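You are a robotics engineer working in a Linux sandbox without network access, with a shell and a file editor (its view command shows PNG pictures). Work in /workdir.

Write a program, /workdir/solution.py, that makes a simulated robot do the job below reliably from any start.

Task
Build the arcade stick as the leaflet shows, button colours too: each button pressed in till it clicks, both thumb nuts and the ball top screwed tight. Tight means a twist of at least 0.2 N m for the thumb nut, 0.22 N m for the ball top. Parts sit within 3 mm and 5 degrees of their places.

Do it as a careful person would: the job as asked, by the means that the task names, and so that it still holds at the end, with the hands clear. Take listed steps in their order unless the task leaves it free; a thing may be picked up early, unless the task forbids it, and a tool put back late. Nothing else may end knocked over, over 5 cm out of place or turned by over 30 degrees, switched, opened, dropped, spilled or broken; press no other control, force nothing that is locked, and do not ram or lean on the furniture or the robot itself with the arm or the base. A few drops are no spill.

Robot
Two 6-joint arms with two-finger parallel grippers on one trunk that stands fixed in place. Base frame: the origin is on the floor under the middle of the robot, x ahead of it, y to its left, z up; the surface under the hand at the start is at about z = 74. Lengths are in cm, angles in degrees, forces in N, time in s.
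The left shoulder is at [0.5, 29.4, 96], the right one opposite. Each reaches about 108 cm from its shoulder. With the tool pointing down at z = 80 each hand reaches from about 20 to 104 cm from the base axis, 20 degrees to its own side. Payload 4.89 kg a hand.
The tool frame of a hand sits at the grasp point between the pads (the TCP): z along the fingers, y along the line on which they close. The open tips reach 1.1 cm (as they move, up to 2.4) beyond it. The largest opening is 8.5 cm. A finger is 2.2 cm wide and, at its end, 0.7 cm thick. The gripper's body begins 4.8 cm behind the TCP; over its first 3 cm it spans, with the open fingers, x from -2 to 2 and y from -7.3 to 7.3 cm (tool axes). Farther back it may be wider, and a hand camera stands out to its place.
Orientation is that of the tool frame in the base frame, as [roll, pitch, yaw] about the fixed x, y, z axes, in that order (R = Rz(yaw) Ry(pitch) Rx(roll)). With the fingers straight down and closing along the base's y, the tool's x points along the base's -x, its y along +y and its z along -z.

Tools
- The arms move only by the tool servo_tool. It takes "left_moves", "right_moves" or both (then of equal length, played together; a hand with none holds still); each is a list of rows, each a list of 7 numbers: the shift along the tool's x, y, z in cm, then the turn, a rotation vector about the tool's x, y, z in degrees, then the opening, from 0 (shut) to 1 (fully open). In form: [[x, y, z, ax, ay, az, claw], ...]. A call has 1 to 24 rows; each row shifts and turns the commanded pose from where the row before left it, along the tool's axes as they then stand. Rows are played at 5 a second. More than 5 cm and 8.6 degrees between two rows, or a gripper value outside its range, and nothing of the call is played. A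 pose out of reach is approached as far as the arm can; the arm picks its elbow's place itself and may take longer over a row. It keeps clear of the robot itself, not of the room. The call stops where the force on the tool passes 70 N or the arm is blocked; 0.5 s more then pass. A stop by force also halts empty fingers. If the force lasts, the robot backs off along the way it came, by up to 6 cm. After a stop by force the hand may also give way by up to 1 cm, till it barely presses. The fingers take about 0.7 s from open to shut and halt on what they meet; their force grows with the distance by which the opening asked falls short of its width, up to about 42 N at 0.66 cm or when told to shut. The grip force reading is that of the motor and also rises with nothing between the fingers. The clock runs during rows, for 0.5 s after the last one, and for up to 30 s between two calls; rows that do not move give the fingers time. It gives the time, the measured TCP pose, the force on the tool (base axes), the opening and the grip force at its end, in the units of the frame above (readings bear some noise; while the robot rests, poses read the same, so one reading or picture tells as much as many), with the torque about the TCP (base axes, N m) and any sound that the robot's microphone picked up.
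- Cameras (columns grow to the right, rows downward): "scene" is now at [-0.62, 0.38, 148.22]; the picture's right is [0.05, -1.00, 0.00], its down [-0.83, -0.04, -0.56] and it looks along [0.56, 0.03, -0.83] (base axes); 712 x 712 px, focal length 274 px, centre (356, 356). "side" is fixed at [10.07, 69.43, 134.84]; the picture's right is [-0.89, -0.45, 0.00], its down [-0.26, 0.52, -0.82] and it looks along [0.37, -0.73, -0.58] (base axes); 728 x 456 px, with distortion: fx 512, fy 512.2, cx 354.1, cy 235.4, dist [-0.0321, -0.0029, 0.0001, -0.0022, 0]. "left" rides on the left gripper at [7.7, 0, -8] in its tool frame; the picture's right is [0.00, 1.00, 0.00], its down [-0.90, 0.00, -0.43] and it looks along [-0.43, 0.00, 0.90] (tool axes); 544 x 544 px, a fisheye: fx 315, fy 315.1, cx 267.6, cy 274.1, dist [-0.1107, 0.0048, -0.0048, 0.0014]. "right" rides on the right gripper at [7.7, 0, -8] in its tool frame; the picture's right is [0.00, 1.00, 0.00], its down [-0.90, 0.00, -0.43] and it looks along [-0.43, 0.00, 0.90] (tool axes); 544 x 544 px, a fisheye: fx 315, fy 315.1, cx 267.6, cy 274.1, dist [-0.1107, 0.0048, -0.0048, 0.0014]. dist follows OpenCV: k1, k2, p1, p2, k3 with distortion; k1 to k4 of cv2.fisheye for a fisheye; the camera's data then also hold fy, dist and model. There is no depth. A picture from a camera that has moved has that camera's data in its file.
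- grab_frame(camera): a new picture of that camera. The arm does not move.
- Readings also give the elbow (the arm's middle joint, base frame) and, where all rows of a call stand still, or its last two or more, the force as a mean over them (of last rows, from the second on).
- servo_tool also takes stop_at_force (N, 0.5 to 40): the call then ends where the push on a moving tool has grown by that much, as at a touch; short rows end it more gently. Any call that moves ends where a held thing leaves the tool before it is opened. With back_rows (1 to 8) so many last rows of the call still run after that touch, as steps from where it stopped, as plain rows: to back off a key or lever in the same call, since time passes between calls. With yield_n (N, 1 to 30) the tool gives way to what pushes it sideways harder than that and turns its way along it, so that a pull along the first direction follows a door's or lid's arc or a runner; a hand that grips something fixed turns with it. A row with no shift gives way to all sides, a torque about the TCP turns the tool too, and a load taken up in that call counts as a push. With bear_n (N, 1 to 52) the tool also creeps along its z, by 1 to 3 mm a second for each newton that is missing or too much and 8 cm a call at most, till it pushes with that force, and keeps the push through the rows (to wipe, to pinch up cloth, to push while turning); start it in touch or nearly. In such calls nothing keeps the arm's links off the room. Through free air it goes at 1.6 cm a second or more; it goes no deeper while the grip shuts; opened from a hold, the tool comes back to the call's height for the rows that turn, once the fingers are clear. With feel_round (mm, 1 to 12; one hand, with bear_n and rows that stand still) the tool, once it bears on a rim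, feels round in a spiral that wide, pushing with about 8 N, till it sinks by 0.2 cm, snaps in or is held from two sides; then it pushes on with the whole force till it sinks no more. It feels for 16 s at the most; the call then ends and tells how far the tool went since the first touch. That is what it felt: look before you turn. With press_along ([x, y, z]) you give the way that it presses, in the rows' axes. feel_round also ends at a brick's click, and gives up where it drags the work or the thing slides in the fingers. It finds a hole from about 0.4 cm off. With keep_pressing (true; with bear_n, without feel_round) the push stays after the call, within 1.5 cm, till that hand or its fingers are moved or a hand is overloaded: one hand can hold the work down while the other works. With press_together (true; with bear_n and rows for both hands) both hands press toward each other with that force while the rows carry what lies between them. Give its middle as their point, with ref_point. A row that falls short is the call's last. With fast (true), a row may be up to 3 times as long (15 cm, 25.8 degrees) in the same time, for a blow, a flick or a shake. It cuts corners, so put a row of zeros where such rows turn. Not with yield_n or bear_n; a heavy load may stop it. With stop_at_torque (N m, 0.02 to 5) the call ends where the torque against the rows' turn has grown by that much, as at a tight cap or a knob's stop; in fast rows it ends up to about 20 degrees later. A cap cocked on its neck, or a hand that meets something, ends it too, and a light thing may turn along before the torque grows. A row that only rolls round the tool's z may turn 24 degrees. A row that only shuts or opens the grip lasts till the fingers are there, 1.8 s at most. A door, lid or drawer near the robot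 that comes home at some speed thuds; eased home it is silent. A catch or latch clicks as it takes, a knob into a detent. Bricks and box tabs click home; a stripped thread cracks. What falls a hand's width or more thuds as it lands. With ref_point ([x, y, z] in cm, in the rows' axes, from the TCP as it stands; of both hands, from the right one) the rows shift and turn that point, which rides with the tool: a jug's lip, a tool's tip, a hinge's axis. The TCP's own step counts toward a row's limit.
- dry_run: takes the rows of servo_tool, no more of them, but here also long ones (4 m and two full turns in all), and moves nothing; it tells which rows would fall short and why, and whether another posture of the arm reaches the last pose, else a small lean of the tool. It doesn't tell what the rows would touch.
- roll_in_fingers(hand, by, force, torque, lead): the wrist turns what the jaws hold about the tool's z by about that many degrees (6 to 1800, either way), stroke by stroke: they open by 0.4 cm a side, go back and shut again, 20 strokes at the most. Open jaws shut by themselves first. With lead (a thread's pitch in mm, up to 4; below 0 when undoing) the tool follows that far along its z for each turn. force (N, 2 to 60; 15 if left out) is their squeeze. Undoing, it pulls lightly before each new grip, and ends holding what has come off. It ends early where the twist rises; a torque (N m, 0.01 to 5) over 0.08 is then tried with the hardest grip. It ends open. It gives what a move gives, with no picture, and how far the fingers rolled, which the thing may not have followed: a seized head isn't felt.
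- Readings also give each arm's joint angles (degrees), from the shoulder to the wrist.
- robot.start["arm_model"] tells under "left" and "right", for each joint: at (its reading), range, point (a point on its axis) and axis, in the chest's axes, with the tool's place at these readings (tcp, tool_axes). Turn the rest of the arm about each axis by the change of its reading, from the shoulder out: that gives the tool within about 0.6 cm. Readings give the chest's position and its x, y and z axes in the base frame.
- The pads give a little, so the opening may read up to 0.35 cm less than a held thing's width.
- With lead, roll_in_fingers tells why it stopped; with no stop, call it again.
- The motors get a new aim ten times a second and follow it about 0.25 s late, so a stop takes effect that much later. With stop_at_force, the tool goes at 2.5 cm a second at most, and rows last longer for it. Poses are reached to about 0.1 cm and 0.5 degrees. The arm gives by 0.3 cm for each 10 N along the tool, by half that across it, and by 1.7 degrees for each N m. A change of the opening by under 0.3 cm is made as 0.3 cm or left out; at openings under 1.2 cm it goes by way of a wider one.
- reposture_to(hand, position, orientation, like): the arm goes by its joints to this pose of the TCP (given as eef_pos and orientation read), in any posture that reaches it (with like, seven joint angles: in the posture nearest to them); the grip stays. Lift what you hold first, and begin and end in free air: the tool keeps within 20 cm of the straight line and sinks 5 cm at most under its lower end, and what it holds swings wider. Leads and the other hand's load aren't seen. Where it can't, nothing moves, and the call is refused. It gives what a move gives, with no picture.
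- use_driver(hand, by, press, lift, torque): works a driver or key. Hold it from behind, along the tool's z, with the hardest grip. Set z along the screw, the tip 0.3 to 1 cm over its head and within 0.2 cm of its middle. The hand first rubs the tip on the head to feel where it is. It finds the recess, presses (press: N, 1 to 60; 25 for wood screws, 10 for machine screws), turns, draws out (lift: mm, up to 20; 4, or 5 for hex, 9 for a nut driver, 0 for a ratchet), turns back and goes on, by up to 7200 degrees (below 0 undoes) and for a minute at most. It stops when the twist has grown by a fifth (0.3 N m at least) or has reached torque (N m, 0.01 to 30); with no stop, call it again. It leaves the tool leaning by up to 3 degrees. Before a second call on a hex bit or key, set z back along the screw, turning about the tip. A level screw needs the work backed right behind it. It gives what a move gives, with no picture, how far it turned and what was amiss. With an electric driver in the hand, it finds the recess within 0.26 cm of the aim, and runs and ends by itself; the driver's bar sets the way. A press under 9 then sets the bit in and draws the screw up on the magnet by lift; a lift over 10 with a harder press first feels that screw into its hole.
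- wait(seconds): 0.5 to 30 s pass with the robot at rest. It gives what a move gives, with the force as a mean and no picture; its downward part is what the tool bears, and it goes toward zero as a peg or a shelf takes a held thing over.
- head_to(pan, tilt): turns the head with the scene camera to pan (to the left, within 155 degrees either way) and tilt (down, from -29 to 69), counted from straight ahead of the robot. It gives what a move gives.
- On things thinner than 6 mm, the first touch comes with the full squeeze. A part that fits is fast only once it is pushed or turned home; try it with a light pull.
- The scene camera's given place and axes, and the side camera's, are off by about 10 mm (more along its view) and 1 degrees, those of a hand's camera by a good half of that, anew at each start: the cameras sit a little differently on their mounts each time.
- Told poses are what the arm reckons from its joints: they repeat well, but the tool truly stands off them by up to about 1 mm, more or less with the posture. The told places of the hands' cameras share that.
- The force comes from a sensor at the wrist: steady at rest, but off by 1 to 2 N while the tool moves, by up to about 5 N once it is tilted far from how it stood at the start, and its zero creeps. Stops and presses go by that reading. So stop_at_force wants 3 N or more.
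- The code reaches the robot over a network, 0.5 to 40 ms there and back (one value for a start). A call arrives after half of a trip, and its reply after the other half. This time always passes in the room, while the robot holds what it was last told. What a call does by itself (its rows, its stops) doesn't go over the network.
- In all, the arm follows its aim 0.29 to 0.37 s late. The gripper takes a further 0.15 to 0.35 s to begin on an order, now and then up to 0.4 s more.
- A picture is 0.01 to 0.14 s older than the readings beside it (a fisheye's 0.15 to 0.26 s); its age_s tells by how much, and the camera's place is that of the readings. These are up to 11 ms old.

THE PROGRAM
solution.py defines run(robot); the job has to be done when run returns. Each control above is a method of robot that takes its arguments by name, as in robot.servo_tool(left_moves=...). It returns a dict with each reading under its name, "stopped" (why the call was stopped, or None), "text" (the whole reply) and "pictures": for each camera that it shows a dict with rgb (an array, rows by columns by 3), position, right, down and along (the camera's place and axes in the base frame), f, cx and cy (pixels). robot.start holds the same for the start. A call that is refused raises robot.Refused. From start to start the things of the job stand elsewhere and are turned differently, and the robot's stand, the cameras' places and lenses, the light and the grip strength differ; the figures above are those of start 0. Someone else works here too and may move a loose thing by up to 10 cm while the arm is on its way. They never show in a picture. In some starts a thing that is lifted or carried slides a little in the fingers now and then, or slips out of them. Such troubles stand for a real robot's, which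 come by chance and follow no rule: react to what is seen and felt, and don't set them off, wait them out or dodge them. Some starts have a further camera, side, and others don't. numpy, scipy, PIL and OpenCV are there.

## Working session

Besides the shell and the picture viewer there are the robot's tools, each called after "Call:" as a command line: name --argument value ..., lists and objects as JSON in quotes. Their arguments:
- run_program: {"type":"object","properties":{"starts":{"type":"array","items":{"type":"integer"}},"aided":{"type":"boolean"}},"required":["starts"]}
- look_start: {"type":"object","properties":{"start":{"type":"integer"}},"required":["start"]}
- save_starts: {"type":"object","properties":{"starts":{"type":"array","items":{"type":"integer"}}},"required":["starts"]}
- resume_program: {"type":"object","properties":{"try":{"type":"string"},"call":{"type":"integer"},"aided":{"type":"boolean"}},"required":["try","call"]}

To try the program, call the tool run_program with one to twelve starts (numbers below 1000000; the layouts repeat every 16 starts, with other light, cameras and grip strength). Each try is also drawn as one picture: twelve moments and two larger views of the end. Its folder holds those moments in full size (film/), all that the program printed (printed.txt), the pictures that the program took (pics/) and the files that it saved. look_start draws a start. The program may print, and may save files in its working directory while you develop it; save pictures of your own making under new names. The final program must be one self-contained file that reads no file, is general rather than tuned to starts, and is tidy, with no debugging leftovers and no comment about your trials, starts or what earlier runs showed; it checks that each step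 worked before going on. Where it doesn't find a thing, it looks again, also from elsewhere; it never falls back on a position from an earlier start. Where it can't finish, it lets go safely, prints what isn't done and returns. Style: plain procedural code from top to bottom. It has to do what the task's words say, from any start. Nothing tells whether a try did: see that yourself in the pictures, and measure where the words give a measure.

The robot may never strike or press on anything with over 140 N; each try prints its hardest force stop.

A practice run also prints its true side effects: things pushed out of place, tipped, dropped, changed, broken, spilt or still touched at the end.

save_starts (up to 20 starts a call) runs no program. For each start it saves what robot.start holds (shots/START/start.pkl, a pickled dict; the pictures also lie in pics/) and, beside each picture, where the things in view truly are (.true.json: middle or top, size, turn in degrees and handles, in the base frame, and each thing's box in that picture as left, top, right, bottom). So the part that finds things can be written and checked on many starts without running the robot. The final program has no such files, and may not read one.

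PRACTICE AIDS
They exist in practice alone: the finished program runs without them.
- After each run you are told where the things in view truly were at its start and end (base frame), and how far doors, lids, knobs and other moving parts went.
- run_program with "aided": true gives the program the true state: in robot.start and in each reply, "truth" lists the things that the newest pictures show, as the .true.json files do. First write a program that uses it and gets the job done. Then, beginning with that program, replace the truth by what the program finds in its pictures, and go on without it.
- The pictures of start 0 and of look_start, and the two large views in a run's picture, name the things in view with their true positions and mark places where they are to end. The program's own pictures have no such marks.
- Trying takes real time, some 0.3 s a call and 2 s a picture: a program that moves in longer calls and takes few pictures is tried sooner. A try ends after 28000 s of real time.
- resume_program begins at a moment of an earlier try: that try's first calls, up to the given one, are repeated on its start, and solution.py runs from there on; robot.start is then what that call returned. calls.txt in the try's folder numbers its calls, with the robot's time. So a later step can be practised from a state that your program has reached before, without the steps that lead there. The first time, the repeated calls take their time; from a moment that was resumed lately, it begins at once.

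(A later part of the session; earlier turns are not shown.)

```bash
cd /workdir && cut -c1-330 runs/007_start0/log.txt | sed -n 1,175p
```

```text
      TRUTH encoder board [40.0, 3.5, 75.2] y-90 t0; lever unit [34.6, 13.3, 78.6] y-5 t0; top panel [51.5, 30.5, 76.6] y0 t0; shaft sleeve [44.1, -3.2, 76.2] y37 t0; dust washer [44.2, -26.5, 75.7] y-90 t0; thumb nut [43.8, -20.5, 75.3] y-55 t0; thumb nut [36.4, -7.7, 75.3] y-123 t0; ball top [35.3, -17.8, 76.3] y-64 t0; blue [
#1 3/4 L move<calibrate  [51.51, 30.54, 86.31] [-180.0, -0.1, 111.2] F [-0.6, 0.0, -0.2] Tz 0.0 g 8.51 0.0 
#2     pic 1 calibrate
#3 6/9 L move<calibrate  [51.52, 30.54, 86.34] [179.8, -0.1, -178.9] F [0.1, 0.5, 0.1] Tz 0.02 g 8.51 0.1 
#4     pic 2 calibrate
#5 8/14 L move<calibrate  [51.53, 30.54, 86.35] [179.8, 0.0, -108.8] F [0.0, 0.2, -0.4] Tz 0.0 g 8.51 0.0 
#6     pic 3 calibrate
#7 11/19 L move<calibrate  [53.74, 33.37, 86.11] [180.0, -26.8, -128.7] F [-0.2, 2.1, -1.8] Tz 0.1 g 8.51 0.0 
#8     pic 4 calibrate
#9 14/25 L move<calibrate  [47.39, 30.41, 87.01] [-179.8, 15.1, -178.8] F [-0.6, -0.4, -0.5] Tz 0.02 g 8.51 0.1 
#10     pic 5 calibrate
calib [-0.13 -0.32  0.36 -0.1   0.35  0.21] [51.63, 30.5, 76.83] rv[-0.0, -0.1, -0.2]
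#11 16/29 L move<grab  [34.58, 13.31, 86.01] [-179.7, 0.0, 174.9] F [-0.3, 0.3, -0.4] Tz 0.02 g 6.73 0.1 
#12 17/31 L move<grab  [34.63, 13.3, 83.22] [-179.7, 0.0, 174.9] F [-0.4, 0.2, -0.2] Tz 0.01 g 6.73 0.1 
#13     pic 6 grab
#14 19/36 L feel_towards<grab {'stop_at_force': 6} [34.64, 13.34, 78.74] [179.8, -0.1, 174.9] F [-0.1, 0.0, -0.5] Tz 0.0 g 6.73 0.1 
#15 22/41 L set_gap<grab  [34.63, 13.34, 78.76] [179.9, -0.1, 174.9] F [0.1, 0.1, -0.1] Tz 0.01 g 5.28 40.9 
#16 23/44 L move<rise  [34.59, 13.35, 85.0] [179.8, -0.1, 174.9] F [-0.2, 0.1, -1.7] Tz 0.0 g 5.28 41.6 
      TRUTH lever unit [34.6, 13.3, 84.9] y-5 t0
#17 25/48 L move  [55.54, 12.51, 85.05] [180.0, 0.2, -179.9] F [-0.7, 0.5, -1.5] Tz 0.0 g 5.28 40.9 
      TRUTH lever unit [55.5, 12.5, 84.9] y0 t0
#18 26/50 L move<seat  [55.49, 12.41, 81.2] [180.0, 0.2, -179.9] F [0.4, -0.2, -1.4] Tz 0.02 g 5.28 41.6 
      TRUTH lever unit [55.5, 12.4, 81.1] y0 t0
#19     pic 7 seat
#20 29/57 L feel_towards<seat {'stop_at_force': 4} [55.53, 12.5, 79.49] [179.9, 0.1, -179.9] F [-0.1, 0.4, 0.3] Tz 0.01 g 5.28 41.1 stopped in row 8 (left hand): TOUCH
      TRUTH lever unit [55.5, 12.5, 79.4] y0 t0
#21 30/62 L press<seat {'bear_n': 15} [55.55, 12.5, 79.48] [179.9, 0.0, -179.9] F [-2.7, 1.3, 14.2] Tz 0.02 g 5.28 41.2 
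      TRUTH lever unit [55.5, 12.5, 79.3] y0 t0
#22 32/65 L set_gap  [55.55, 12.5, 79.48] [179.9, 0.0, -179.9] F [-0.3, 0.0, -0.1] Tz 0.02 g 6.5 0.1 
#23 33/67 L move<rise  [55.47, 12.59, 87.38] [179.9, 0.0, -179.9] F [-0.5, 0.2, -1.0] Tz 0.02 g 6.5 0.1 
#24 36/71 L move<grab  [39.97, 3.47, 86.09] [179.9, 0.1, -90.1] F [0.0, 0.3, -0.2] Tz 0.01 g 5.02 0.1 
#25 37/73 L move<grab  [40.01, 3.49, 82.55] [179.9, 0.1, -90.2] F [-0.5, 0.2, -0.3] Tz 0.0 g 5.02 0.1 
#26     pic 8 grab
#27 40/78 L feel_towards<grab {'stop_at_force': 6} [40.04, 3.47, 77.13] [179.9, 0.1, -90.2] F [-0.7, 0.2, -0.1] Tz 0.02 g 5.02 0.1 
#28 42/81 L set_gap<grab  [40.03, 3.46, 77.13] [179.9, 0.0, -90.2] F [-0.5, 0.5, 0.2] Tz 0.02 g 3.61 41.6 
#29 44/84 L move<rise  [40.03, 3.53, 84.01] [179.9, 0.0, -90.2] F [-0.2, 0.3, -0.6] Tz 0.01 g 3.61 41.9 
      TRUTH encoder board [40.0, 3.6, 82.1] y-90 t0
#30 46/87 L move  [55.99, 1.0, 84.05] [-180.0, -0.3, -89.7] F [-0.5, 0.3, -0.4] Tz 0.01 g 3.61 42.1 
      TRUTH encoder board [56.0, 1.0, 82.1] y-90 t0
#31 47/89 L move<seat  [56.01, 0.98, 79.8] [-180.0, -0.3, -89.7] F [-0.2, 0.1, -0.1] Tz 0.03 g 3.61 42.0 
      TRUTH encoder board [56.0, 1.0, 77.9] y-90 t0
#32     pic 9 seat
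#33 49/95 L feel_towards<seat {'stop_at_force': 4} [56.04, 0.96, 78.35] [180.0, 0.2, -90.2] F [-0.5, -0.2, -0.3] Tz 0.03 g 3.61 42.0 stopped in row 7 (left hand): TOUCH
      TRUTH encoder board [56.0, 1.0, 76.4] y-90 t0
#34 50/100 L press<seat {'bear_n': 15} [56.06, 0.97, 78.32] [179.9, 0.0, -90.2] F [-4.2, 3.0, 15.7] Tz 0.0 g 3.61 41.3 
#35 52/104 L set_gap  [56.05, 0.97, 78.33] [179.9, 0.0, -90.2] F [-0.6, -0.1, -0.3] Tz 0.01 g 4.75 0.1 
#36 54/105 L move<rise  [56.02, 0.99, 87.32] [-180.0, 0.0, -90.2] F [-0.6, 0.7, -0.7] Tz 0.0 g 4.75 0.0 
#37     pic 10 
#38 56/110 L move  [53.59, 31.26, 86.06] [-179.8, 0.1, -79.7] F [-0.1, 0.3, -0.5] Tz 0.01 g 7.07 0.1 
#39 58/112 L move  [53.65, 31.18, 79.46] [179.9, 0.2, -79.8] F [-0.4, 0.3, 0.2] Tz 0.03 g 7.07 0.0 
#40 60/115 L feel_towards {'stop_at_force': 4} [53.63, 31.17, 77.92] [179.9, 0.2, -79.7] F [-0.3, -0.5, 0.0] Tz 0.02 g 7.07 0.0 
#41 62/120 L set_gap  [53.66, 31.18, 77.95] [179.9, 0.2, -79.7] F [-3.4, 1.4, 9.2] Tz -0.15 g 4.86 39.3 
      TRUTH top panel [51.7, 30.3, 76.6] y4 t0
#42 63/125 L move<rise  [53.66, 31.17, 86.55] [180.0, 0.2, -79.7] F [0.0, 0.4, -2.0] Tz 0.0 g 4.86 38.7 
      TRUTH top panel [51.7, 30.3, 85.2] y4 t0
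#43     pic 11 measure
panel [51.79, 30.32, 85.4] rv[-0.0, -0.1, 3.5] sup 0.97 n278
#44 66/134 L move  [56.77, 3.03, 86.35] [179.9, 0.2, -173.2] F [0.1, 0.2, -2.0] Tz 0.02 g 4.86 39.3 
      TRUTH top panel [56.0, 5.0, 85.0] y-90 t0
#45     pic 12 measure
panel [56.16, 5.04, 85.23] rv[0.2, -0.0, -89.9] sup 0.92 n266
#46 68/140 L move  [56.61, 3.02, 83.04] [179.9, 0.2, -173.1] F [0.0, 0.4, -1.9] Tz 0.04 g 4.86 38.9 
      TRUTH top panel [55.9, 5.0, 81.7] y-90 t0
#47     pic 13 measure
panel [56.0, 5.03, 81.93] rv[0.2, 0.0, -89.9] sup 0.97 n280
#48 69/145 L move<seat  [56.63, 3.02, 82.79] [179.8, 0.2, -173.1] F [-0.3, 0.1, -1.1] Tz 0.03 g 4.86 39.1 
      TRUTH top panel [55.9, 5.0, 81.4] y-90 t0
#49     pic 14 seat
#50 72/155 L feel_towards<seat {'stop_at_force': 4} [56.68, 3.01, 80.84] [-179.9, 0.1, -173.3] F [-2.7, 1.3, 2.6] Tz -0.21 g 4.86 38.7 stopped in row 9 (left hand): TOUCH
      TRUTH top panel [56.0, 5.0, 79.5] y-90 t0
#51 73/162 L press<seat {'bear_n': 10} [56.67, 2.97, 80.83] [-179.7, 0.3, -173.4] F [-0.8, -0.3, 11.5] Tz 0.09 g 4.83 38.7 
      TRUTH top panel [56.0, 4.9, 79.5] y-90 t0
#52     pic 15 measure
panel [56.1, 4.93, 79.74] rv[0.1, -0.2, -90.0] sup 0.97 n274
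#53 75/169 L set_gap  [56.65, 2.97, 80.83] [-179.7, 0.3, -173.5] F [0.0, 0.2, 0.0] Tz 0.03 g 7.03 0.1 
#54 76/171 L move<rise  [56.66, 3.07, 88.59] [-179.8, -0.2, -173.0] F [-0.4, -0.3, -0.7] Tz 0.01 g 7.03 0.1 
#55     pic 16 
#56 79/175 L move  [45.0, 41.96, 94.96] [-179.8, 0.0, 179.9] F [0.0, -0.2, -0.6] Tz 0.01 g 7.03 0.0 
#57 82/178 R move  [50.01, 0.05, 94.97] [180.0, 0.3, -179.8] F [0.3, -0.4, 0.9] Tz 0.0 g 8.51 0.0 
#58 84/181 R move<calibrate  [56.0, 4.97, 89.2] [-179.7, 0.0, 126.0] F [-0.3, -1.1, 1.1] Tz 0.0 g 8.51 0.1 
#59     pic 17 calibrate
#60 87/186 R move<calibrate  [56.0, 4.95, 89.23] [179.8, -0.2, -164.3] F [-0.4, -0.3, 0.6] Tz 0.0 g 8.51 0.1 
#61     pic 18 calibrate
#62 90/192 R move<calibrate  [56.0, 5.05, 89.25] [-179.8, -0.1, -94.1] F [0.4, -0.4, 0.6] Tz 0.01 g 8.51 0.1 
#63     pic 19 calibrate
#64 92/196 R move<calibrate  [57.5, 8.42, 89.02] [179.9, -27.0, -113.9] F [0.2, -1.9, -0.6] Tz -0.12 g 8.51 0.0 
#65     pic 20 calibrate
#66 95/201 R move<calibrate  [52.07, 3.8, 89.9] [179.8, 14.9, -163.9] F [0.3, 0.6, 1.0] Tz 0.0 g 8.51 0.0 
#67     pic 21 calibrate
calib [-0.12  0.42 -0.16 -0.34 -0.09  0.02] [56.0, 5.09, 79.76] rv[0.2, -0.2, -90.0]
#68 96/205 R move<rise  [52.03, 3.78, 88.99] [179.9, 14.9, -163.9] F [0.3, -0.1, 0.2] Tz 0.02 g 8.51 0.1 
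#69 99/209 R move<grab  [43.84, -20.47, 85.99] [-179.7, 0.0, -89.9] F [0.3, -0.1, 0.5] Tz 0.01 g 3.91 0.1 
#70 100/210 R move<grab  [43.77, -20.49, 82.48] [-180.0, -0.1, -89.9] F [0.2, -0.6, 0.8] Tz 0.02 g 3.91 0.0 
#71     pic 22 grab
#72 103/215 R feel_towards<grab {'stop_at_force': 6} [43.8, -20.45, 77.58] [-180.0, -0.1, -89.9] F [-0.1, -1.0, 0.7] Tz 0.02 g 3.91 0.0 
#73 104/218 R set_gap<grab  [43.8, -20.45, 77.58] [-180.0, -0.1, -89.9] F [-0.6, -1.0, 0.8] Tz 0.02 g 2.47 41.7 
#74 106/220 R move<rise  [43.79, -20.46, 87.06] [-180.0, -0.1, -89.9] F [-1.0, -1.1, -0.3] Tz -0.01 g 2.47 42.0 
      TRUTH thumb nut [43.8, -20.5, 84.8] y-55 t0
#75 108/226 R move  [49.69, 15.82, 87.01] [180.0, 0.1, -150.1] F [-0.4, -1.1, -0.3] Tz 0.0 g 2.47 41.5 
      TRUTH thumb nut [49.8, 15.7, 84.7] y-115 t0
#76 110/227 R move  [49.72, 15.9, 84.56] [180.0, 0.1, -150.1] F [-0.5, -1.2, 0.7] Tz 0.0 g 2.47 41.6 
      TRUTH thumb nut [49.9, 15.8, 82.3] y-115 t0
#77     pic 23 local
local [56.03, 5.13, 79.8] rv[0.2, -0.2, -90.0] sup 0.92 n197
#78 111/230 R move  [49.72, 15.89, 84.09] [180.0, 0.1, -150.1] F [0.1, -1.2, 1.0] Tz 0.01 g 2.47 41.6 
      TRUTH thumb nut [49.9, 15.8, 81.8] y-115 t0
#79 112/233 R feel_towards {'stop_at_force': 4} [49.72, 15.91, 83.65] [180.0, 0.1, -150.1] F [0.1, -0.7, 2.0] Tz 0.0 g 2.47 41.4 stopped in row 4 (right hand): TOUCH
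      TRUTH thumb nut [49.9, 15.8, 81.4] y-115 t0
#80 113/237 R press {'bear_n': 6} [49.72, 15.91, 83.64] [180.0, 0.1, -150.1] F [-0.7, -1.2, 5.7] Tz 0.0 g 2.47 41.6 
#81 134/299 R  {'by': 1800, 'force': 15, 'torque': 0.27, 'lead': 1.0} [49.72, 15.91, 83.35] [179.9, -0.1, -109.8] F [-0.4, -0.6, 1.9] Tz 0.01 g 0.0 33.8 fingers rolled: 140.0 | strokes: 2 | stopped: the grip shut on nothing
      TRUTH thumb nut [45.7, 21.6, 75.8] y-131 t90
#82 136/301 R move<rise  [49.68, 15.91, 87.08] [179.9, -0.1, -109.8] F [-0.4, -0.8, 0.5] Tz -0.01 g 0.0 34.5 
#83     pic 24 
#84 138/307 R move  [49.75, 15.97, 88.93] [179.9, -0.1, 179.9] F [0.4, -0.3, 0.8] Tz 0.0 g 0.0 33.5 
#85 139/309 R move<rise  [49.74, 15.97, 88.91] [179.9, -0.1, -180.0] F [0.6, -0.5, 0.9] Tz -0.01 g 0.0 34.0 
#86 142/312 R move<grab  [36.31, -7.79, 86.16] [-179.7, 0.1, -90.0] F [0.3, -0.6, 0.9] Tz -0.01 g 3.88 0.0 
#87 144/314 R move<grab  [36.48, -7.65, 82.48] [179.9, -0.1, -89.9] F [-0.2, -0.4, 1.3] Tz -0.01 g 3.88 0.1 
#88     pic 25 grab
#89 146/319 R feel_towards<grab {'stop_at_force': 6} [36.3, -7.67, 77.53] [179.9, -0.1, -90.0] F [0.0, -0.8, 1.1] Tz 0.01 g 3.88 0.1 
#90 148/323 R set_gap<grab  [36.31, -7.67, 77.55] [179.9, 0.0, -90.0] F [0.3, -0.6, 1.4] Tz 0.0 g 2.47 41.7 
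      TRUTH thumb nut [36.3, -7.7, 75.3] y-124 t0
#91 149/326 R move<rise  [36.37, -7.69, 87.02] [179.9, -0.1, -90.0] F [-0.6, -0.2, 0.2] Tz -0.01 g 2.47 41.9 
      TRUTH thumb nut [36.4, -7.7, 84.8] y-124 t0
#92 152/331 R move  [62.24, -5.69, 87.04] [-179.9, 0.1, -150.0] F [-0.3, -0.3, 0.5] Tz 0.01 g 2.47 41.8 
      TRUTH thumb nut [62.4, -5.8, 84.8] y176 t1
#93 153/334 R move  [62.33, -5.7, 84.47] [-179.9, 0.1, -150.0] F [-0.4, -0.7, 0.7] Tz 0.01 g 2.47 41.6 
      TRUTH thumb nut [62.4, -5.8, 82.2] y176 t1
#94     pic 26 local
local [55.89, 5.05, 79.75] rv[0.1, -0.2, -90.0] sup 0.95 n240
#95 154/338 R move  [62.14, -5.78, 84.15] [-179.9, 0.1, -150.0] F [-0.8, -0.3, 0.8] Tz 0.0 g 2.47 42.0 
      TRUTH thumb nut [62.2, -5.9, 81.9] y176 t1
#96 156/343 R feel_towards {'stop_at_force': 4} [62.19, -5.69, 83.25] [180.0, 0.1, -150.0] F [-1.0, -0.8, 0.9] Tz 0.02 g 2.47 41.9 stopped in row 6 (right hand): TOUCH
      TRUTH thumb nut [62.3, -5.8, 81.0] y176 t0
#97 157/347 R press {'bear_n': 6} [62.19, -5.69, 83.24] [180.0, 0.1, -150.0] F [-2.0, 2.1, 5.0] Tz 0.02 g 2.47 42.0 
#98 223/526 R  {'by': 1800, 'force': 15, 'torque': 0.27, 'lead': 1.0} [62.16, -5.64, 82.99] [-179.7, 0.3, 49.7] F [0.2, -0.6, 0.9] Tz -0.01 g 3.8 0.0 fingers rolled: 1060.0 | strokes: 7
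      TRUTH thumb nut [62.3, -5.8, 80.7] y-166 t0
#99 286/713 R  {'by': 1800, 'force': 15, 'torque': 0.27, 'lead': 1.0} [62.23, -5.68, 82.89] [179.9, -0.7, 49.4] F [0.3, 0.1, 0.8] Tz 0.0 g 3.8 0.1 fingers rolled: 900.0 | strokes: 6
      TRUTH thumb nut [62.3, -5.8, 80.4] y14 t0
#100 320/808 R  {'by': 1800, 'force': 15, 'torque': 0.27, 'lead': 1.0} [62.33, -5.66, 82.96] [179.5, 0.1, -174.2] F [-0.3, 0.2, 1.2] Tz -0.01 g 3.76 0.1 fingers rolled: 205.0 | strokes: 4 | stopped: the twist at the wrist rose to the torque asked for
      TRUTH thumb nut [62.3, -5.8, 80.4] y149 t0
#101 322/810 R move<rise  [62.31, -5.68, 86.96] [179.5, 0.1, -174.2] F [-0.4, -0.7, 0.7] Tz -0.02 g 3.76 0.0 
#102     pic 27 
#103 323/814 R move  [62.2, -5.77, 89.04] [180.0, 0.1, -179.7] F [-0.7, -0.7, 0.4] Tz -0.01 g 3.76 0.0 
#104 325/817 R move<grab  [56.63, -20.03, 85.99] [-179.9, 0.1, -120.0] F [0.3, 0.5, 0.5] Tz 0.0 g 4.75 0.1 
#105 327/819 R move<grab  [56.51, -20.0, 82.61] [-179.9, 0.1, -120.0] F [-0.3, -0.2, 1.6] Tz 0.0 g 4.75 0.1 
#106     pic 28 grab
#107 329/824 R feel_towards<grab {'stop_at_force': 6} [56.58, -19.97, 78.45] [-179.9, 0.1, -120.0] F [0.2, -0.5, 1.3] Tz 0.01 g 4.75 0.0 
#108 330/826 R set_gap<grab  [56.58, -19.96, 78.46] [-179.9, 0.1, -120.0] F [0.1, -0.1, 1.3] Tz 0.0 g 3.34 41.4 
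#109 332/829 R move<rise  [56.64, -19.97, 86.5] [-179.9, 0.1, -120.0] F [-1.0, -0.5, 1.1] Tz -0.02 g 3.34 41.7 
      TRUTH blue [56.7, -20.0, 84.1] y-90 t0
#110 335/832 R move  [56.01, 6.91, 86.49] [-179.9, 0.1, -179.9] F [0.0, -0.9, 1.0] Tz 0.0 g 3.34 41.5 
      TRUTH blue [56.2, 6.7, 84.1] y-150 t1
#111 336/834 R move  [56.0, 6.87, 84.8] [-179.9, 0.1, -179.9] F [-0.4, -0.2, 2.2] Tz -0.01 g 3.34 41.3 
      TRUTH blue [56.2, 6.7, 82.4] y-150 t1
#112     pic 29 local
local [56.01, 5.05, 79.78] rv[0.2, -0.2, -90.0] sup 0.93 n301
#113 337/838 R move  [55.98, 6.88, 84.25] [-179.9, 0.1, -179.9] F [-0.6, -0.4, 1.6] Tz 0.0 g 3.34 41.9 
      TRUTH blue [56.1, 6.7, 81.8] y-150 t1
#114 339/842 R feel_towards {'stop_at_force': 4} [55.95, 6.89, 83.29] [-179.9, -0.4, 179.6] F [-0.7, -0.5, 1.5] Tz -0.01 g 3.34 41.9 stopped in row 6 (right hand): TOUCH
      TRUTH blue [56.1, 6.7, 80.9] y-151 t1
#115 347/877 R press {'bear_n': 8, 'feel_round': 3} [55.75, 6.84, 82.07] [179.7, 0.5, -179.3] F [0.0, 0.7, 1.2] Tz 0.01 g 3.34 41.7 the right tool went since the first touch: [-0.13, -0.02, 0.01] | stopped in row 3 (right hand): it sank and bears again, or is held from two sides; the commanded pose is now the measured one
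      TRUTH blue [56.0, 6.7, 79.6] y-150 t0
#116 348/881 R set_gap  [55.75, 6.84, 82.07] [179.7, 0.5, -179.3] F [-0.2, -0.2, 1.0] Tz 0.0 g 4.22 0.1 
      TRUTH blue [56.0, 6.8, 79.3] y-150 t0
#117 349/882 R move<rise  [55.72, 6.84, 85.51] [179.7, 0.5, -179.3] F [-0.5, -0.1, 0.4] Tz -0.01 g 4.22 0.1 
#118     pic 30 
#119 351/886 R set_gap  [55.73, 6.84, 85.51] [179.7, 0.5, -179.3] F [-0.5, -0.2, 0.3] Tz -0.02 g 0.0 33.9 
#120 354/891 R feel_towards {'stop_at_force': 4} [55.96, 6.86, 83.1] [179.7, 0.5, -179.3] F [-0.3, -0.1, 2.0] Tz 0.01 g 0.0 31.7 stopped in row 12 (right hand): TOUCH
      TRUTH blue [56.0, 6.7, 79.3] y-150 t0
#121 355/894 R press {'bear_n': 12} [55.99, 6.9, 83.06] [179.7, 0.6, -179.3] F [-2.1, -1.3, 11.8] Tz 0.01 g 0.0 31.8 
      TRUTH blue [56.1, 6.8, 79.2] y-150 t0
#122 356/897 R press {'bear_n': 25} [55.97, 6.88, 82.94] [179.5, 0.5, -179.3] F [-5.0, -1.8, 24.7] Tz 0.01 g 0.0 32.0 heard: snap
      TRUTH blue [56.0, 6.8, 79.1] y-150 t0
#123 358/899 R press {'bear_n': 40} [55.97, 6.89, 82.93] [179.5, 0.6, -179.3] F [-8.0, -4.6, 39.7] Tz 0.0 g 0.0 32.6 
#124 359/902 R move<rise  [55.96, 6.85, 85.24] [179.7, 0.5, -179.3] F [-0.1, -0.5, 0.6] Tz -0.01 g 0.0 33.5 
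```

View /workdir/runs/007_start0/film.png

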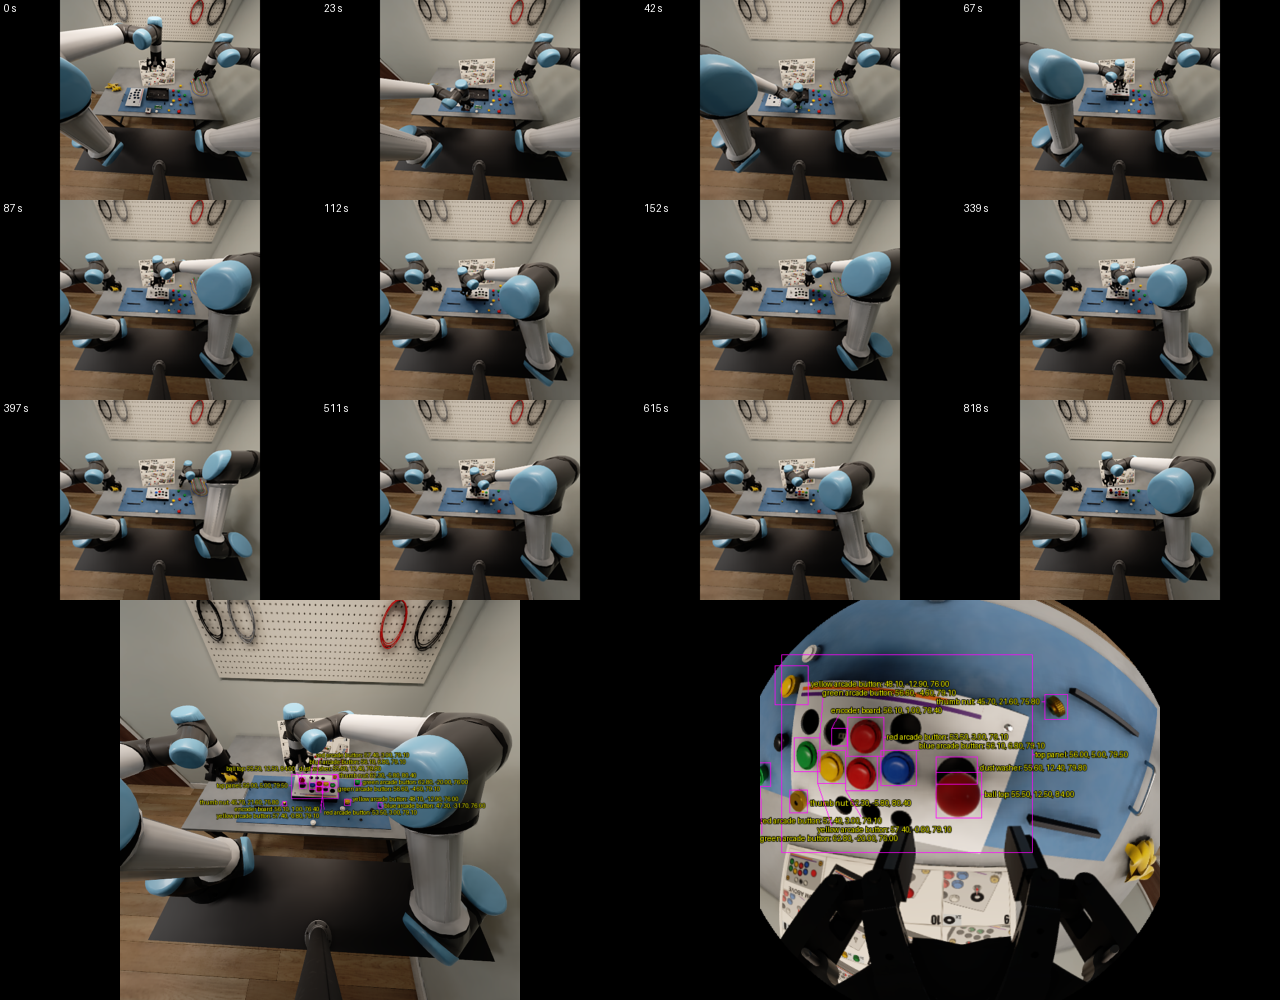

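```bash
cd /workdir && sed -n '176,$p' runs/007_start0/log.txt | grep -v 'move<\|  pic\|R move ' | cut -c1-290 | sed -e 's/stopped in row . (right hand)://' -e 's/; the commanded pose is now the measured one//' | awk 'NR<32 || NR>95'
```

```text
#129 365/911 R feel_towards<grab {'stop_at_force': 6} [62.81, -13.52, 78.44] [180.0, 0.0, -120.3] F [-0.6, -0.2, 1.7] Tz 0.01 g 4.86 0.0 
#130 366/913 R set_gap<grab  [62.8, -13.51, 78.44] [180.0, 0.0, -120.3] F [-0.8, 0.0, 1.5] Tz 0.0 g 3.34 41.6 
      TRUTH red [62.9, -13.5, 76.0] y-90 t0
      TRUTH red [62.9, -13.5, 84.1] y-90 t0
      TRUTH red [57.6, 3.0, 84.1] y-150 t1
      TRUTH red [57.6, 2.9, 82.4] y-150 t1
local [55.98, 5.07, 79.79] rv[0.2, -0.2, -90.0] sup 0.87 n279
      TRUTH red [57.6, 2.9, 81.9] y-150 t1
#136 375/925 R feel_towards {'stop_at_force': 4} [57.3, 3.13, 83.34] [-179.7, 0.0, 180.0] F [0.1, -1.0, 0.9] Tz -0.01 g 3.34 41.4  TOUCH
      TRUTH red [57.5, 2.9, 80.9] y-150 t1
#137 378/932 R press {'bear_n': 8, 'feel_round': 3} [57.25, 3.12, 82.37] [179.6, -0.5, 180.0] F [-0.3, -0.4, 4.2] Tz -0.01 g 3.34 42.0 the right tool went since the first touch: [-0.03, -0.03, -0.95] |  it sank and bears again, or is held from two sides; the c
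      TRUTH red [57.4, 3.0, 79.9] y-150 t1
#138 379/935 R set_gap  [57.28, 3.09, 82.28] [179.6, -0.6, 180.0] F [0.8, -1.6, 2.1] Tz 0.02 g 4.22 0.1 
      TRUTH red [57.4, 2.9, 79.3] y-152 t0
#141 382/940 R set_gap  [57.24, 3.11, 85.38] [179.6, -0.6, 180.0] F [0.0, -0.2, 0.8] Tz -0.02 g 0.0 33.7 
#142 384/944 R feel_towards {'stop_at_force': 4} [57.37, 3.11, 83.1] [179.6, -0.5, 180.0] F [-0.2, -0.3, 2.3] Tz -0.01 g 0.0 33.6 stopped in row 12 (right hand): TOUCH
      TRUTH red [57.4, 3.0, 79.2] y-152 t0
#143 386/946 R press {'bear_n': 12} [57.37, 3.1, 82.97] [179.6, -0.3, 180.0] F [-2.0, -1.7, 10.7] Tz -0.02 g 0.0 31.6 heard: snap
      TRUTH red [57.4, 2.9, 79.1] y-152 t0
#144 387/949 R press {'bear_n': 25} [57.36, 3.1, 82.96] [179.6, -0.1, -180.0] F [-5.4, -4.2, 25.9] Tz -0.02 g 0.0 32.3 
#145 388/952 R press {'bear_n': 40} [57.37, 3.11, 82.95] [179.6, 0.0, -180.0] F [-9.2, -6.9, 40.8] Tz -0.02 g 0.0 31.5 
#151 396/962 R feel_towards<grab {'stop_at_force': 6} [72.14, -23.41, 77.83] [180.0, 0.0, -120.1] F [0.1, -0.3, 2.0] Tz 0.0 g 4.83 0.0 
#152 397/963 R set_gap<grab  [72.13, -23.41, 77.86] [180.0, 0.0, -120.1] F [0.1, -0.1, 2.2] Tz -0.01 g 3.38 41.6 
      TRUTH yellow [72.2, -23.4, 84.1] y-12 t0
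      TRUTH yellow [57.7, -0.9, 84.1] y-71 t1
      TRUTH yellow [57.6, -0.9, 82.3] y-72 t1
local [55.95, 5.06, 79.77] rv[0.2, -0.2, -90.0] sup 0.83 n231
      TRUTH yellow [57.6, -0.9, 81.8] y-72 t1
#158 406/975 R feel_towards {'stop_at_force': 4} [57.38, -0.64, 83.57] [-179.9, 0.0, 179.8] F [-0.3, -0.6, 2.3] Tz 0.0 g 3.38 41.9  TOUCH
      TRUTH yellow [57.6, -0.8, 81.1] y-72 t1
#159 413/991 R press {'bear_n': 8, 'feel_round': 3} [56.95, -0.82, 82.27] [177.6, 1.0, 179.6] F [-1.0, -0.9, 3.8] Tz 0.01 g 3.38 40.9 the right tool went since the first touch: [-0.42, -0.18, -1.3] |  it sank and bears again, or is held from two sides; the com
#245 557/1212 R press {'bear_n': 40} [53.44, 3.18, 82.94] [-179.8, 0.2, -179.5] F [-9.1, -6.3, 39.8] Tz 0.0 g 0.0 32.3 
#251 566/1225 R feel_towards<grab {'stop_at_force': 6} [44.1, -3.19, 78.92] [179.8, 0.2, -89.9] F [-0.5, 0.0, 1.5] Tz 0.0 g 2.58 0.1 
#252 567/1227 R set_gap<grab  [44.11, -3.18, 78.94] [179.9, -0.3, -89.9] F [0.1, 0.1, 2.2] Tz 0.0 g 1.29 41.6 
      TRUTH shaft sleeve [44.1, -3.2, 76.2] y37 t1
      TRUTH shaft sleeve [44.2, -3.2, 86.8] y37 t1
      TRUTH shaft sleeve [55.7, 12.5, 86.8] y-23 t1
      TRUTH shaft sleeve [55.7, 12.5, 85.5] y-23 t1
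local [56.04, 5.11, 79.79] rv[0.2, -0.2, -90.0] sup 0.69 n256
      TRUTH shaft sleeve [55.7, 12.5, 85.3] y-23 t1
#259 576/1243 R feel_towards<seat {'stop_at_force': 4} [55.55, 12.58, 86.72] [179.8, -0.1, -149.9] F [-0.8, -0.4, 2.1] Tz 0.0 g 1.29 41.9  TOUCH
      TRUTH shaft sleeve [55.7, 12.5, 84.0] y-23 t1
#260 582/1261 R press<seat {'bear_n': 8, 'feel_round': 3} [55.35, 12.68, 83.48] [-179.5, 0.0, -149.9] F [-0.6, -0.7, 1.7] Tz 0.01 g 1.29 42.3 the right tool went since the first touch: [-0.22, 0.09, -3.19] |  it sank and bears again, or is held from two sides;
      TRUTH shaft sleeve [55.5, 12.5, 80.8] y-23 t0
#261 583/1263 R set_gap  [55.35, 12.68, 83.48] [-179.5, 0.0, -149.9] F [-0.7, -0.9, 1.4] Tz 0.0 g 2.47 0.1 
#267 591/1275 R feel_towards<grab {'stop_at_force': 6} [44.21, -26.49, 77.46] [-179.9, -0.2, -120.0] F [-0.3, 0.1, 1.7] Tz 0.01 g 5.09 0.0 
#268 593/1278 R set_gap<grab  [44.2, -26.49, 77.46] [-179.9, -0.2, -120.0] F [-0.4, 0.3, 1.5] Tz 0.0 g 3.69 41.8 
      TRUTH dust washer [44.2, -26.5, 75.7] y-90 t1
      TRUTH dust washer [44.2, -26.5, 86.2] y-90 t1
      TRUTH dust washer [55.7, 12.5, 86.3] y-120 t1
      TRUTH dust washer [55.7, 12.5, 84.5] y-120 t1
#273 601/1296 R feel_towards<seat {'stop_at_force': 4} [55.59, 12.64, 84.18] [-179.9, 0.0, -149.9] F [-0.1, -0.2, 2.4] Tz 0.01 g 3.69 41.8 stopped in row 11 (right hand): TOUCH
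      TRUTH dust washer [55.8, 12.5, 82.4] y-120 t1
#274 615/1342 R press<seat {'bear_n': 6, 'feel_round': 3} [55.31, 12.31, 82.02] [180.0, 0.1, -150.0] F [-0.7, -0.2, 2.7] Tz 0.0 g 3.69 41.7 the right tool went since the first touch: [-0.29, -0.3, -2.15] |  it sank and bears again, or is held from two sides; t
      TRUTH lever unit [55.5, 12.4, 79.4] y0 t2; shaft sleeve [55.5, 12.3, 80.8] y-11 t2; dust washer [55.5, 12.2, 80.3] y-119 t4
#275 616/1346 R set_gap  [55.31, 12.3, 82.02] [180.0, 0.1, -150.0] F [-0.4, -0.7, 2.1] Tz 0.01 g 4.64 0.1 
      TRUTH shaft sleeve [55.6, 12.4, 80.8] y-5 t0; dust washer [55.6, 12.4, 79.8] y-112 t0
#281 624/1357 R feel_towards<grab {'stop_at_force': 6} [35.36, -17.76, 77.8] [-179.9, 0.2, -179.9] F [-0.6, 0.2, 2.2] Tz 0.01 g 4.98 0.0 
#282 626/1361 R set_gap<grab  [35.35, -17.75, 77.81] [180.0, 0.2, -179.9] F [-0.7, -0.1, 2.1] Tz 0.01 g 3.5 41.8 
      TRUTH ball top [35.3, -17.8, 87.4] y-64 t1
      TRUTH ball top [55.6, 12.4, 87.5] y-34 t0
      TRUTH ball top [55.6, 12.4, 85.7] y-34 t0
#287 633/1376 R feel_towards {'stop_at_force': 4} [55.5, 12.64, 86.21] [179.8, 0.3, -150.0] F [0.0, -0.2, 1.6] Tz 0.02 g 3.5 41.5  TOUCH
      TRUTH ball top [55.6, 12.5, 84.7] y-34 t0
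#288 635/1379 R press {'bear_n': 6} [55.5, 12.62, 86.2] [179.8, 0.3, -150.0] F [-0.4, 2.5, 5.4] Tz 0.01 g 3.5 41.1 
#289 701/1500 R  {'by': 1800, 'force': 15, 'torque': 0.3, 'lead': 1.0} [55.45, 12.69, 86.08] [179.8, -0.9, 70.6] F [-0.7, 0.2, 1.5] Tz 0.01 g 4.98 0.0 fingers rolled: 1040.0 | strokes: 7
      TRUTH lever unit [55.5, 12.5, 79.3] y-1 t0; shaft sleeve [55.6, 12.5, 80.8] y-6 t0; ball top [55.5, 12.5, 84.4] y7 t0; blue [56.1, 6.8, 79.1] y-150 t0
#290 767/1613 R  {'by': 1800, 'force': 15, 'torque': 0.3, 'lead': 1.0} [55.51, 12.61, 86.02] [179.7, -0.4, 70.7] F [-0.4, -0.7, 1.5] Tz 0.01 g 5.09 0.1 fingers rolled: 900.0 | strokes: 6
      TRUTH shaft sleeve [55.5, 12.5, 80.8] y-6 t0; ball top [55.5, 12.5, 84.1] y-173 t0
#291 816/1705 R  {'by': 1800, 'force': 15, 'torque': 0.3, 'lead': 1.0} [55.44, 12.63, 86.07] [179.1, 0.9, -165.5] F [-1.2, 0.0, 1.5] Tz 0.0 g 5.13 0.1 fingers rolled: 461.0 | strokes: 5 | stopped: the twist at the wrist rose to the torque asked for
      TRUTH lever unit [55.5, 12.5, 79.3] y1 t0; shaft sleeve [55.5, 12.5, 80.8] y-4 t0; ball top [55.5, 12.5, 84.0] y71 t0
```

```bash
cd /workdir && for s in 1 6; do echo "== $s"; grep -h -A1 "'by'\|feel_round\|heard" runs/007_start$s/log.txt | grep -v '^--' | cut -c1-300 | sed -e 's/stopped in row . (right hand)://' -e 's/; the commanded pose is now the measured one//' -e "s/{'by': 1800, 'force': 15,//" | grep -v "bear_n': 40"; done
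```

```text
== 1
#21 37/82 L press<seat {'bear_n': 15, 'feel_round': 3} [50.43, 7.57, 79.41] [-180.0, 0.9, 179.2] F [-0.6, 0.8, 1.9] Tz 0.01 g 5.29 21.2 the left tool went since the first touch: [-0.06, 0.04, -0.02] | stopped in row 3 (left hand): it sank and bears again, or is held from two sides; the commanded pos
      TRUTH lever unit [50.5, 7.5, 79.3] y179 t0
#51 97/278 L press<seat {'bear_n': 10, 'feel_round': 3} [51.61, -2.0, 80.75] [-179.1, 1.1, -173.6] F [8.9, 3.1, 7.5] Tz 0.42 g 4.83 19.6 the left tool went since the first touch: [-0.07, 0.01, -0.12]
      TRUTH top panel [50.9, -0.1, 79.5] y-90 t0
#94 218/586 R   'torque': 0.27, 'lead': 1.0} [44.52, 10.81, 82.13] [-179.6, 0.1, 70.8] F [-0.2, -0.9, 0.3] Tz 0.03 g 1.27 0.1 fingers rolled: 1040.0 | strokes: 7
      TRUTH encoder board [50.9, -3.9, 76.4] y-90 t0; lever unit [50.3, 7.5, 79.3] y180 t0; top panel [50.8, 0.1, 79.5] y-90 t0
#95 280/770 R   'torque': 0.27, 'lead': 1.0} [44.42, 10.74, 82.15] [-179.6, -0.3, 71.2] F [0.3, -0.6, 0.3] Tz 0.0 g 1.27 0.0 fingers rolled: 900.0 | strokes: 6
      TRUTH encoder board [50.8, -4.0, 76.4] y-89 t0; lever unit [50.2, 7.5, 79.3] y180 t0
#96 342/937 R   'torque': 0.27, 'lead': 1.0} [44.31, 10.75, 82.13] [-179.6, -0.4, 71.9] F [0.0, 0.0, -0.3] Tz 0.02 g 1.27 0.0 fingers rolled: 900.0 | strokes: 6
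      TRUTH lever unit [50.1, 7.5, 79.3] y-180 t0; top panel [50.8, 0.0, 79.5] y-89 t0
#97 403/1043 R   'torque': 0.27, 'lead': 1.0} [44.17, 10.67, 82.18] [-179.3, -0.9, 69.7] F [0.2, 0.0, 0.4] Tz 0.01 g 1.27 0.0 fingers rolled: 720.0 | strokes: 7
      TRUTH encoder board [50.8, -3.9, 76.4] y-89 t0; lever unit [50.0, 7.5, 79.3] y-180 t0; top panel [50.7, 0.0, 79.5] y-89 t0
#98 463/1131 R   'torque': 0.27, 'lead': 1.0} [44.11, 10.63, 82.25] [-179.0, -1.1, 68.2] F [-0.4, 0.1, 0.1] Tz -0.01 g 1.27 0.1 fingers rolled: 720.0 | strokes: 7
      TRUTH encoder board [50.7, -4.0, 76.4] y-88 t0; lever unit [49.9, 7.5, 79.3] y-179 t0; top panel [50.6, 0.0, 79.5] y-89 t0
#115 554/1308 R   'torque': 0.27, 'lead': 1.0} [57.12, -10.65, 83.13] [179.3, 0.3, 50.6] F [-0.2, -0.2, 0.1] Tz -0.01 g 3.81 0.0 fingers rolled: 1060.0 | strokes: 7
      TRUTH thumb nut [57.1, -10.6, 80.7] y53 t0
#116 618/1451 R   'torque': 0.27, 'lead': 1.0} [57.14, -10.65, 82.85] [179.7, 0.4, 50.6] F [0.2, -0.6, 0.1] Tz 0.0 g 3.81 0.1 fingers rolled: 900.0 | strokes: 6
      TRUTH thumb nut [57.1, -10.7, 80.4] y-129 t0
#117 653/1516 R   'torque': 0.27, 'lead': 1.0} [57.19, -10.63, 82.88] [-179.7, -0.5, -170.6] F [-0.5, -0.5, 0.3] Tz -0.03 g 3.83 0.2 fingers rolled: 200.0 | strokes: 4 | stopped: the twist at the wrist rose to the torque asked for
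      TRUTH thumb nut [57.1, -10.7, 80.4] y14 t0
#137 681/1558 R press {'bear_n': 12} [50.56, 1.76, 82.92] [-180.0, 0.1, -179.9] F [-1.9, -2.5, 9.9] Tz 0.02 g 0.0 10.5 heard: snap
      TRUTH blue [50.6, 1.8, 79.1] y-151 t0
#158 711/1601 R press {'bear_n': 12} [52.09, -1.98, 82.91] [179.8, 0.1, -179.9] F [-2.1, -1.9, 10.0] Tz 0.01 g 0.0 10.6 heard: snap
      TRUTH red [52.0, -2.0, 79.1] y-174 t0
#179 741/1654 R press {'bear_n': 12} [52.14, -5.87, 82.92] [-179.9, 0.0, 179.9] F [-1.9, -1.9, 10.8] Tz 0.01 g 0.0 10.8 heard: snap
      TRUTH yellow [52.1, -5.8, 79.1] y-10 t0
#200 770/1703 R press {'bear_n': 12} [51.37, -9.61, 82.92] [180.0, 0.0, -179.7] F [-1.7, -0.9, 9.1] Tz 0.0 g 0.0 11.3 heard: snap
      TRUTH green [51.4, -9.6, 79.1] y-150 t0
#216 810/1831 R press {'bear_n': 8, 'feel_round': 3} [46.5, 1.67, 82.03] [-179.8, 1.8, -177.6] F [11.2, -4.7, 8.3] Tz 0.07 g 3.35 21.0 the right tool went since the first touch: [-0.16, -0.05, 0.03]
      TRUTH blue [46.6, 1.7, 79.6] y158 t1
#222 820/1848 R press {'bear_n': 12} [46.52, 1.79, 82.93] [179.9, 0.1, -179.8] F [-2.3, -0.2, 11.2] Tz -0.03 g 0.0 11.1 heard: snap
      TRUTH blue [46.7, 1.7, 79.1] y156 t0
#238 858/1933 R press {'bear_n': 8, 'feel_round': 3} [48.01, -2.21, 82.2] [177.1, 1.2, -178.6] F [1.4, 0.2, 2.8] Tz 0.02 g 3.4 20.4 the right tool went since the first touch: [-0.12, -0.12, -0.05] |  it sank and bears again, or is held from two sides; the commanded pose
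      TRUTH red [48.1, -2.1, 79.8] y-159 t4
#244 866/1951 R press {'bear_n': 12} [48.12, -2.17, 82.92] [179.6, 0.0, -179.6] F [-2.4, -2.2, 10.9] Tz 0.02 g 0.0 11.5 heard: snap
      TRUTH red [48.1, -2.0, 79.1] y-159 t0
#261 907/2054 R press<seat {'bear_n': 8, 'feel_round': 3} [49.82, 7.5, 83.38] [-179.8, 0.4, -150.5] F [2.7, -1.9, 8.7] Tz 0.03 g 1.27 21.2 the right tool went since the first touch: [-0.16, 0.0, -0.08]
      TRUTH shaft sleeve [49.9, 7.5, 80.8] y83 t0; thumb nut [57.2, -10.6, 80.4] y14 t0
#275 934/2122 R press<seat {'bear_n': 6, 'feel_round': 3} [49.76, 7.57, 81.97] [-179.9, -0.1, -149.9] F [0.3, -0.3, 1.6] Tz 0.04 g 3.67 21.1 the right tool went since the first touch: [-0.24, 0.07, -2.32] |  it sank and bears again, or is held from two sides; the comman
      TRUTH lever unit [49.9, 7.5, 79.4] y-179 t0; shaft sleeve [49.8, 7.5, 80.8] y80 t0; dust washer [49.8, 7.6, 80.1] y-119 t3
#290 1020/2286 R   'torque': 0.3, 'lead': 1.0} [50.06, 7.51, 86.14] [-179.2, 0.1, 70.1] F [-0.4, -1.1, -0.1] Tz -0.02 g 5.05 0.0 fingers rolled: 1040.0 | strokes: 7
      TRUTH thumb nut [57.2, -10.6, 80.4] y15 t0; ball top [50.0, 7.5, 84.4] y85 t0; red [52.1, -2.0, 79.1] y-174 t0; red [48.2, -2.0, 79.1] y-159 t0
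#291 1088/2416 R   'torque': 0.3, 'lead': 1.0} [50.22, 7.49, 86.2] [-179.3, 0.2, 70.4] F [-0.2, -0.3, 0.3] Tz 0.01 g 4.97 0.0 fingers rolled: 900.0 | strokes: 6
      TRUTH ball top [50.0, 7.5, 84.1] y-93 t0
#292 1138/2514 R   'torque': 0.3, 'lead': 1.0} [50.15, 7.51, 86.38] [178.9, -0.7, -165.4] F [-0.3, -0.1, -0.8] Tz 0.0 g 5.08 0.1 fingers rolled: 467.0 | strokes: 5 | stopped: the twist at the wrist rose to the torque asked for
      TRUTH lever unit [50.0, 7.5, 79.3] y-178 t0; shaft sleeve [50.0, 7.5, 80.8] y82 t0; ball top [50.0, 7.5, 84.0] y149 t0
== 6
#51 80/178 L press<seat {'bear_n': 10, 'feel_round': 3} [56.87, 7.95, 81.63] [179.7, 0.1, -174.7] F [-0.1, -0.6, 0.3] Tz -0.02 g 4.84 23.1 the left tool went since the first touch: [0.06, -0.12, -0.37] | stopped in row 3 (left hand): it sank and bears again, or is held from two sides; the commanded 
      TRUTH top panel [56.3, 10.0, 80.3] y-91 t3
#81 186/385 R   'torque': 0.27, 'lead': 1.0} [50.34, 20.97, 84.32] [179.8, 0.4, -110.5] F [1.0, -0.8, -0.3] Tz -0.01 g 0.0 19.9 fingers rolled: 860.0 | strokes: 6 | stopped: the grip shut on nothing
      TRUTH top panel [56.1, 10.1, 80.3] y-91 t6; thumb nut [53.8, 20.3, 81.4] y111 t6
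#98 274/588 R   'torque': 0.27, 'lead': 1.0} [62.27, -0.76, 82.9] [179.2, 0.6, 49.9] F [0.8, -0.2, 0.2] Tz -0.01 g 3.81 0.0 fingers rolled: 1060.0 | strokes: 7
      TRUTH thumb nut [62.3, -0.8, 80.7] y-163 t0
#99 334/731 R   'torque': 0.27, 'lead': 1.0} [62.19, -0.81, 82.88] [-178.6, -0.3, -150.0] F [0.3, -0.4, -0.4] Tz -0.01 g 3.81 0.0 fingers rolled: 609.0 | strokes: 6 | stopped: the twist at the wrist rose to the torque asked for
      TRUTH top panel [56.1, 10.1, 80.3] y-91 t3; thumb nut [53.7, 20.3, 81.7] y110 t3; thumb nut [62.3, -0.8, 80.5] y-40 t0
#119 362/782 R press {'bear_n': 12} [56.25, 11.92, 83.79] [179.8, -0.2, 179.9] F [-1.6, -2.8, 11.8] Tz -0.01 g 0.0 18.2 heard: snap
      TRUTH blue [56.1, 11.9, 80.0] y-153 t3
#135 399/876 R press {'bear_n': 8, 'feel_round': 3} [57.54, 7.91, 82.96] [177.9, -0.6, -178.4] F [7.1, 4.2, 6.0] Tz -0.08 g 3.41 25.2 the right tool went since the first touch: [-0.04, -0.16, -0.09]
      TRUTH blue [56.1, 11.9, 80.0] y-152 t4; red [57.4, 8.0, 80.6] y129 t3
#141 408/895 R press {'bear_n': 12} [57.46, 7.92, 83.55] [179.3, -0.4, -179.4] F [-2.2, -2.0, 11.8] Tz 0.0 g 0.0 19.1 heard: snap
      TRUTH blue [56.2, 11.9, 80.0] y-152 t3; red [57.5, 8.1, 79.8] y128 t3
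#157 446/971 R press {'bear_n': 8, 'feel_round': 3} [57.35, 4.09, 82.74] [177.8, 0.8, -177.4] F [4.8, 6.4, 5.7] Tz 0.05 g 3.37 24.8 the right tool went since the first touch: [-0.1, -0.18, -0.09]
      TRUTH red [57.5, 8.1, 79.8] y129 t4; yellow [57.4, 4.2, 80.3] y29 t3
#163 454/986 R press {'bear_n': 12} [57.46, 4.12, 83.33] [179.5, -0.1, -179.1] F [-1.7, -2.2, 10.6] Tz 0.01 g 0.0 20.4 heard: snap
      TRUTH yellow [57.4, 4.3, 79.5] y30 t3
#179 477/1016 R press {'bear_n': 8, 'feel_round': 3} [56.6, 0.49, 82.61] [178.9, 0.1, -179.9] F [0.8, 0.3, 1.6] Tz 0.0 g 3.37 24.1 the right tool went since the first touch: [-0.11, -0.09, -0.96] |  it sank and bears again, or is held from two sides; the commanded pose 
      TRUTH yellow [57.4, 4.3, 79.5] y30 t4; green [56.6, 0.5, 80.2] y-150 t1
#185 485/1027 R press {'bear_n': 12} [56.64, 0.58, 83.11] [179.5, 0.1, -179.9] F [-2.4, -2.1, 12.9] Tz 0.01 g 0.0 19.3 heard: snap
      TRUTH green [56.5, 0.5, 79.3] y-152 t3
#235 551/1092 R press {'bear_n': 8, 'feel_round': 3} [53.61, 8.14, 82.75] [179.1, -0.1, 179.8] F [1.3, -0.2, 0.2] Tz 0.0 g 3.37 24.7 the right tool went since the first touch: [-0.02, -0.03, -1.23] |  it sank and bears again, or is held from two sides; the commanded pos
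      TRUTH red [53.7, 8.2, 80.3] y-151 t2
#241 559/1102 R press {'bear_n': 12} [53.71, 8.25, 83.57] [179.0, 0.1, 179.8] F [-0.4, -1.6, 11.5] Tz 0.01 g 0.0 20.4 heard: snap
      TRUTH red [53.6, 8.2, 79.8] y-152 t3
#258 586/1138 R press<seat {'bear_n': 8, 'feel_round': 3} [55.59, 17.52, 83.52] [179.9, 0.3, -150.0] F [1.4, 0.3, -0.3] Tz 0.01 g 1.28 24.7 the right tool went since the first touch: [-0.14, -0.23, -3.21] |  it sank and bears again, or is held from two sides; the comman
      TRUTH lever unit [55.6, 17.5, 79.3] y90 t0; shaft sleeve [55.6, 17.5, 80.8] y12 t0
#272 615/1197 R press<seat {'bear_n': 6, 'feel_round': 3} [55.71, 17.93, 83.61] [179.6, 0.0, -149.5] F [-0.2, 0.6, -1.6] Tz -0.01 g 3.63 24.9 the right tool went since the first touch: [-0.03, 0.19, -0.66] |  it sank and bears again, or is held from two sides; the comma
      TRUTH lever unit [55.6, 17.8, 79.5] y90 t3; shaft sleeve [55.7, 17.9, 80.9] y-8 t3; dust washer [55.7, 17.9, 81.8] y-114 t21; thumb nut [52.6, 22.2, 81.9] y104 t3
#287 656/1268 R   'torque': 0.3, 'lead': 1.0} [55.86, 17.79, 86.5] [-180.0, -0.3, -109.6] F [1.3, 0.5, -2.1] Tz 0.0 g 0.0 18.9 fingers rolled: 140.0 | strokes: 2 | stopped: the grip shut on nothing
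      TRUTH shaft sleeve [55.5, 17.5, 80.8] y0 t0; ball top [69.0, 18.1, 75.7] y170 t152
```

```bash
cd /workdir && grep "pic " runs/007_start0/log.txt | awk '{printf "%s:%s ", $3,$4}'; OMP_NUM_THREADS=1 python3 devlib.py runs/007_start0 4 1.5 160,110,390,380 7 9 22 23 26 27 28 29 30 31 33 37
```

```text
1:calibrate 2:calibrate 3:calibrate 4:calibrate 5:calibrate 6:grab 7:seat 8:grab 9:seat 10: 11:measure 12:measure 13:measure 14:seat 15:measure 16: 17:calibrate 18:calibrate 19:calibrate 20:calibrate 21:calibrate 22:grab 23:local 24: 25:grab 26:local 27: 28:grab 29:local 30: 31: 32:grab 33:local 34: 35: 36:grab 37:local 38: 39: 40:grab 41:local 42: 43: 44:grab 45:grab 46:grab 47:local 48: 49: 50:grab 51:local 52: 53: 54:grab 55:local 56:seat 57: 58:grab 59:seat 60: 61:grab 62: 63: 
```

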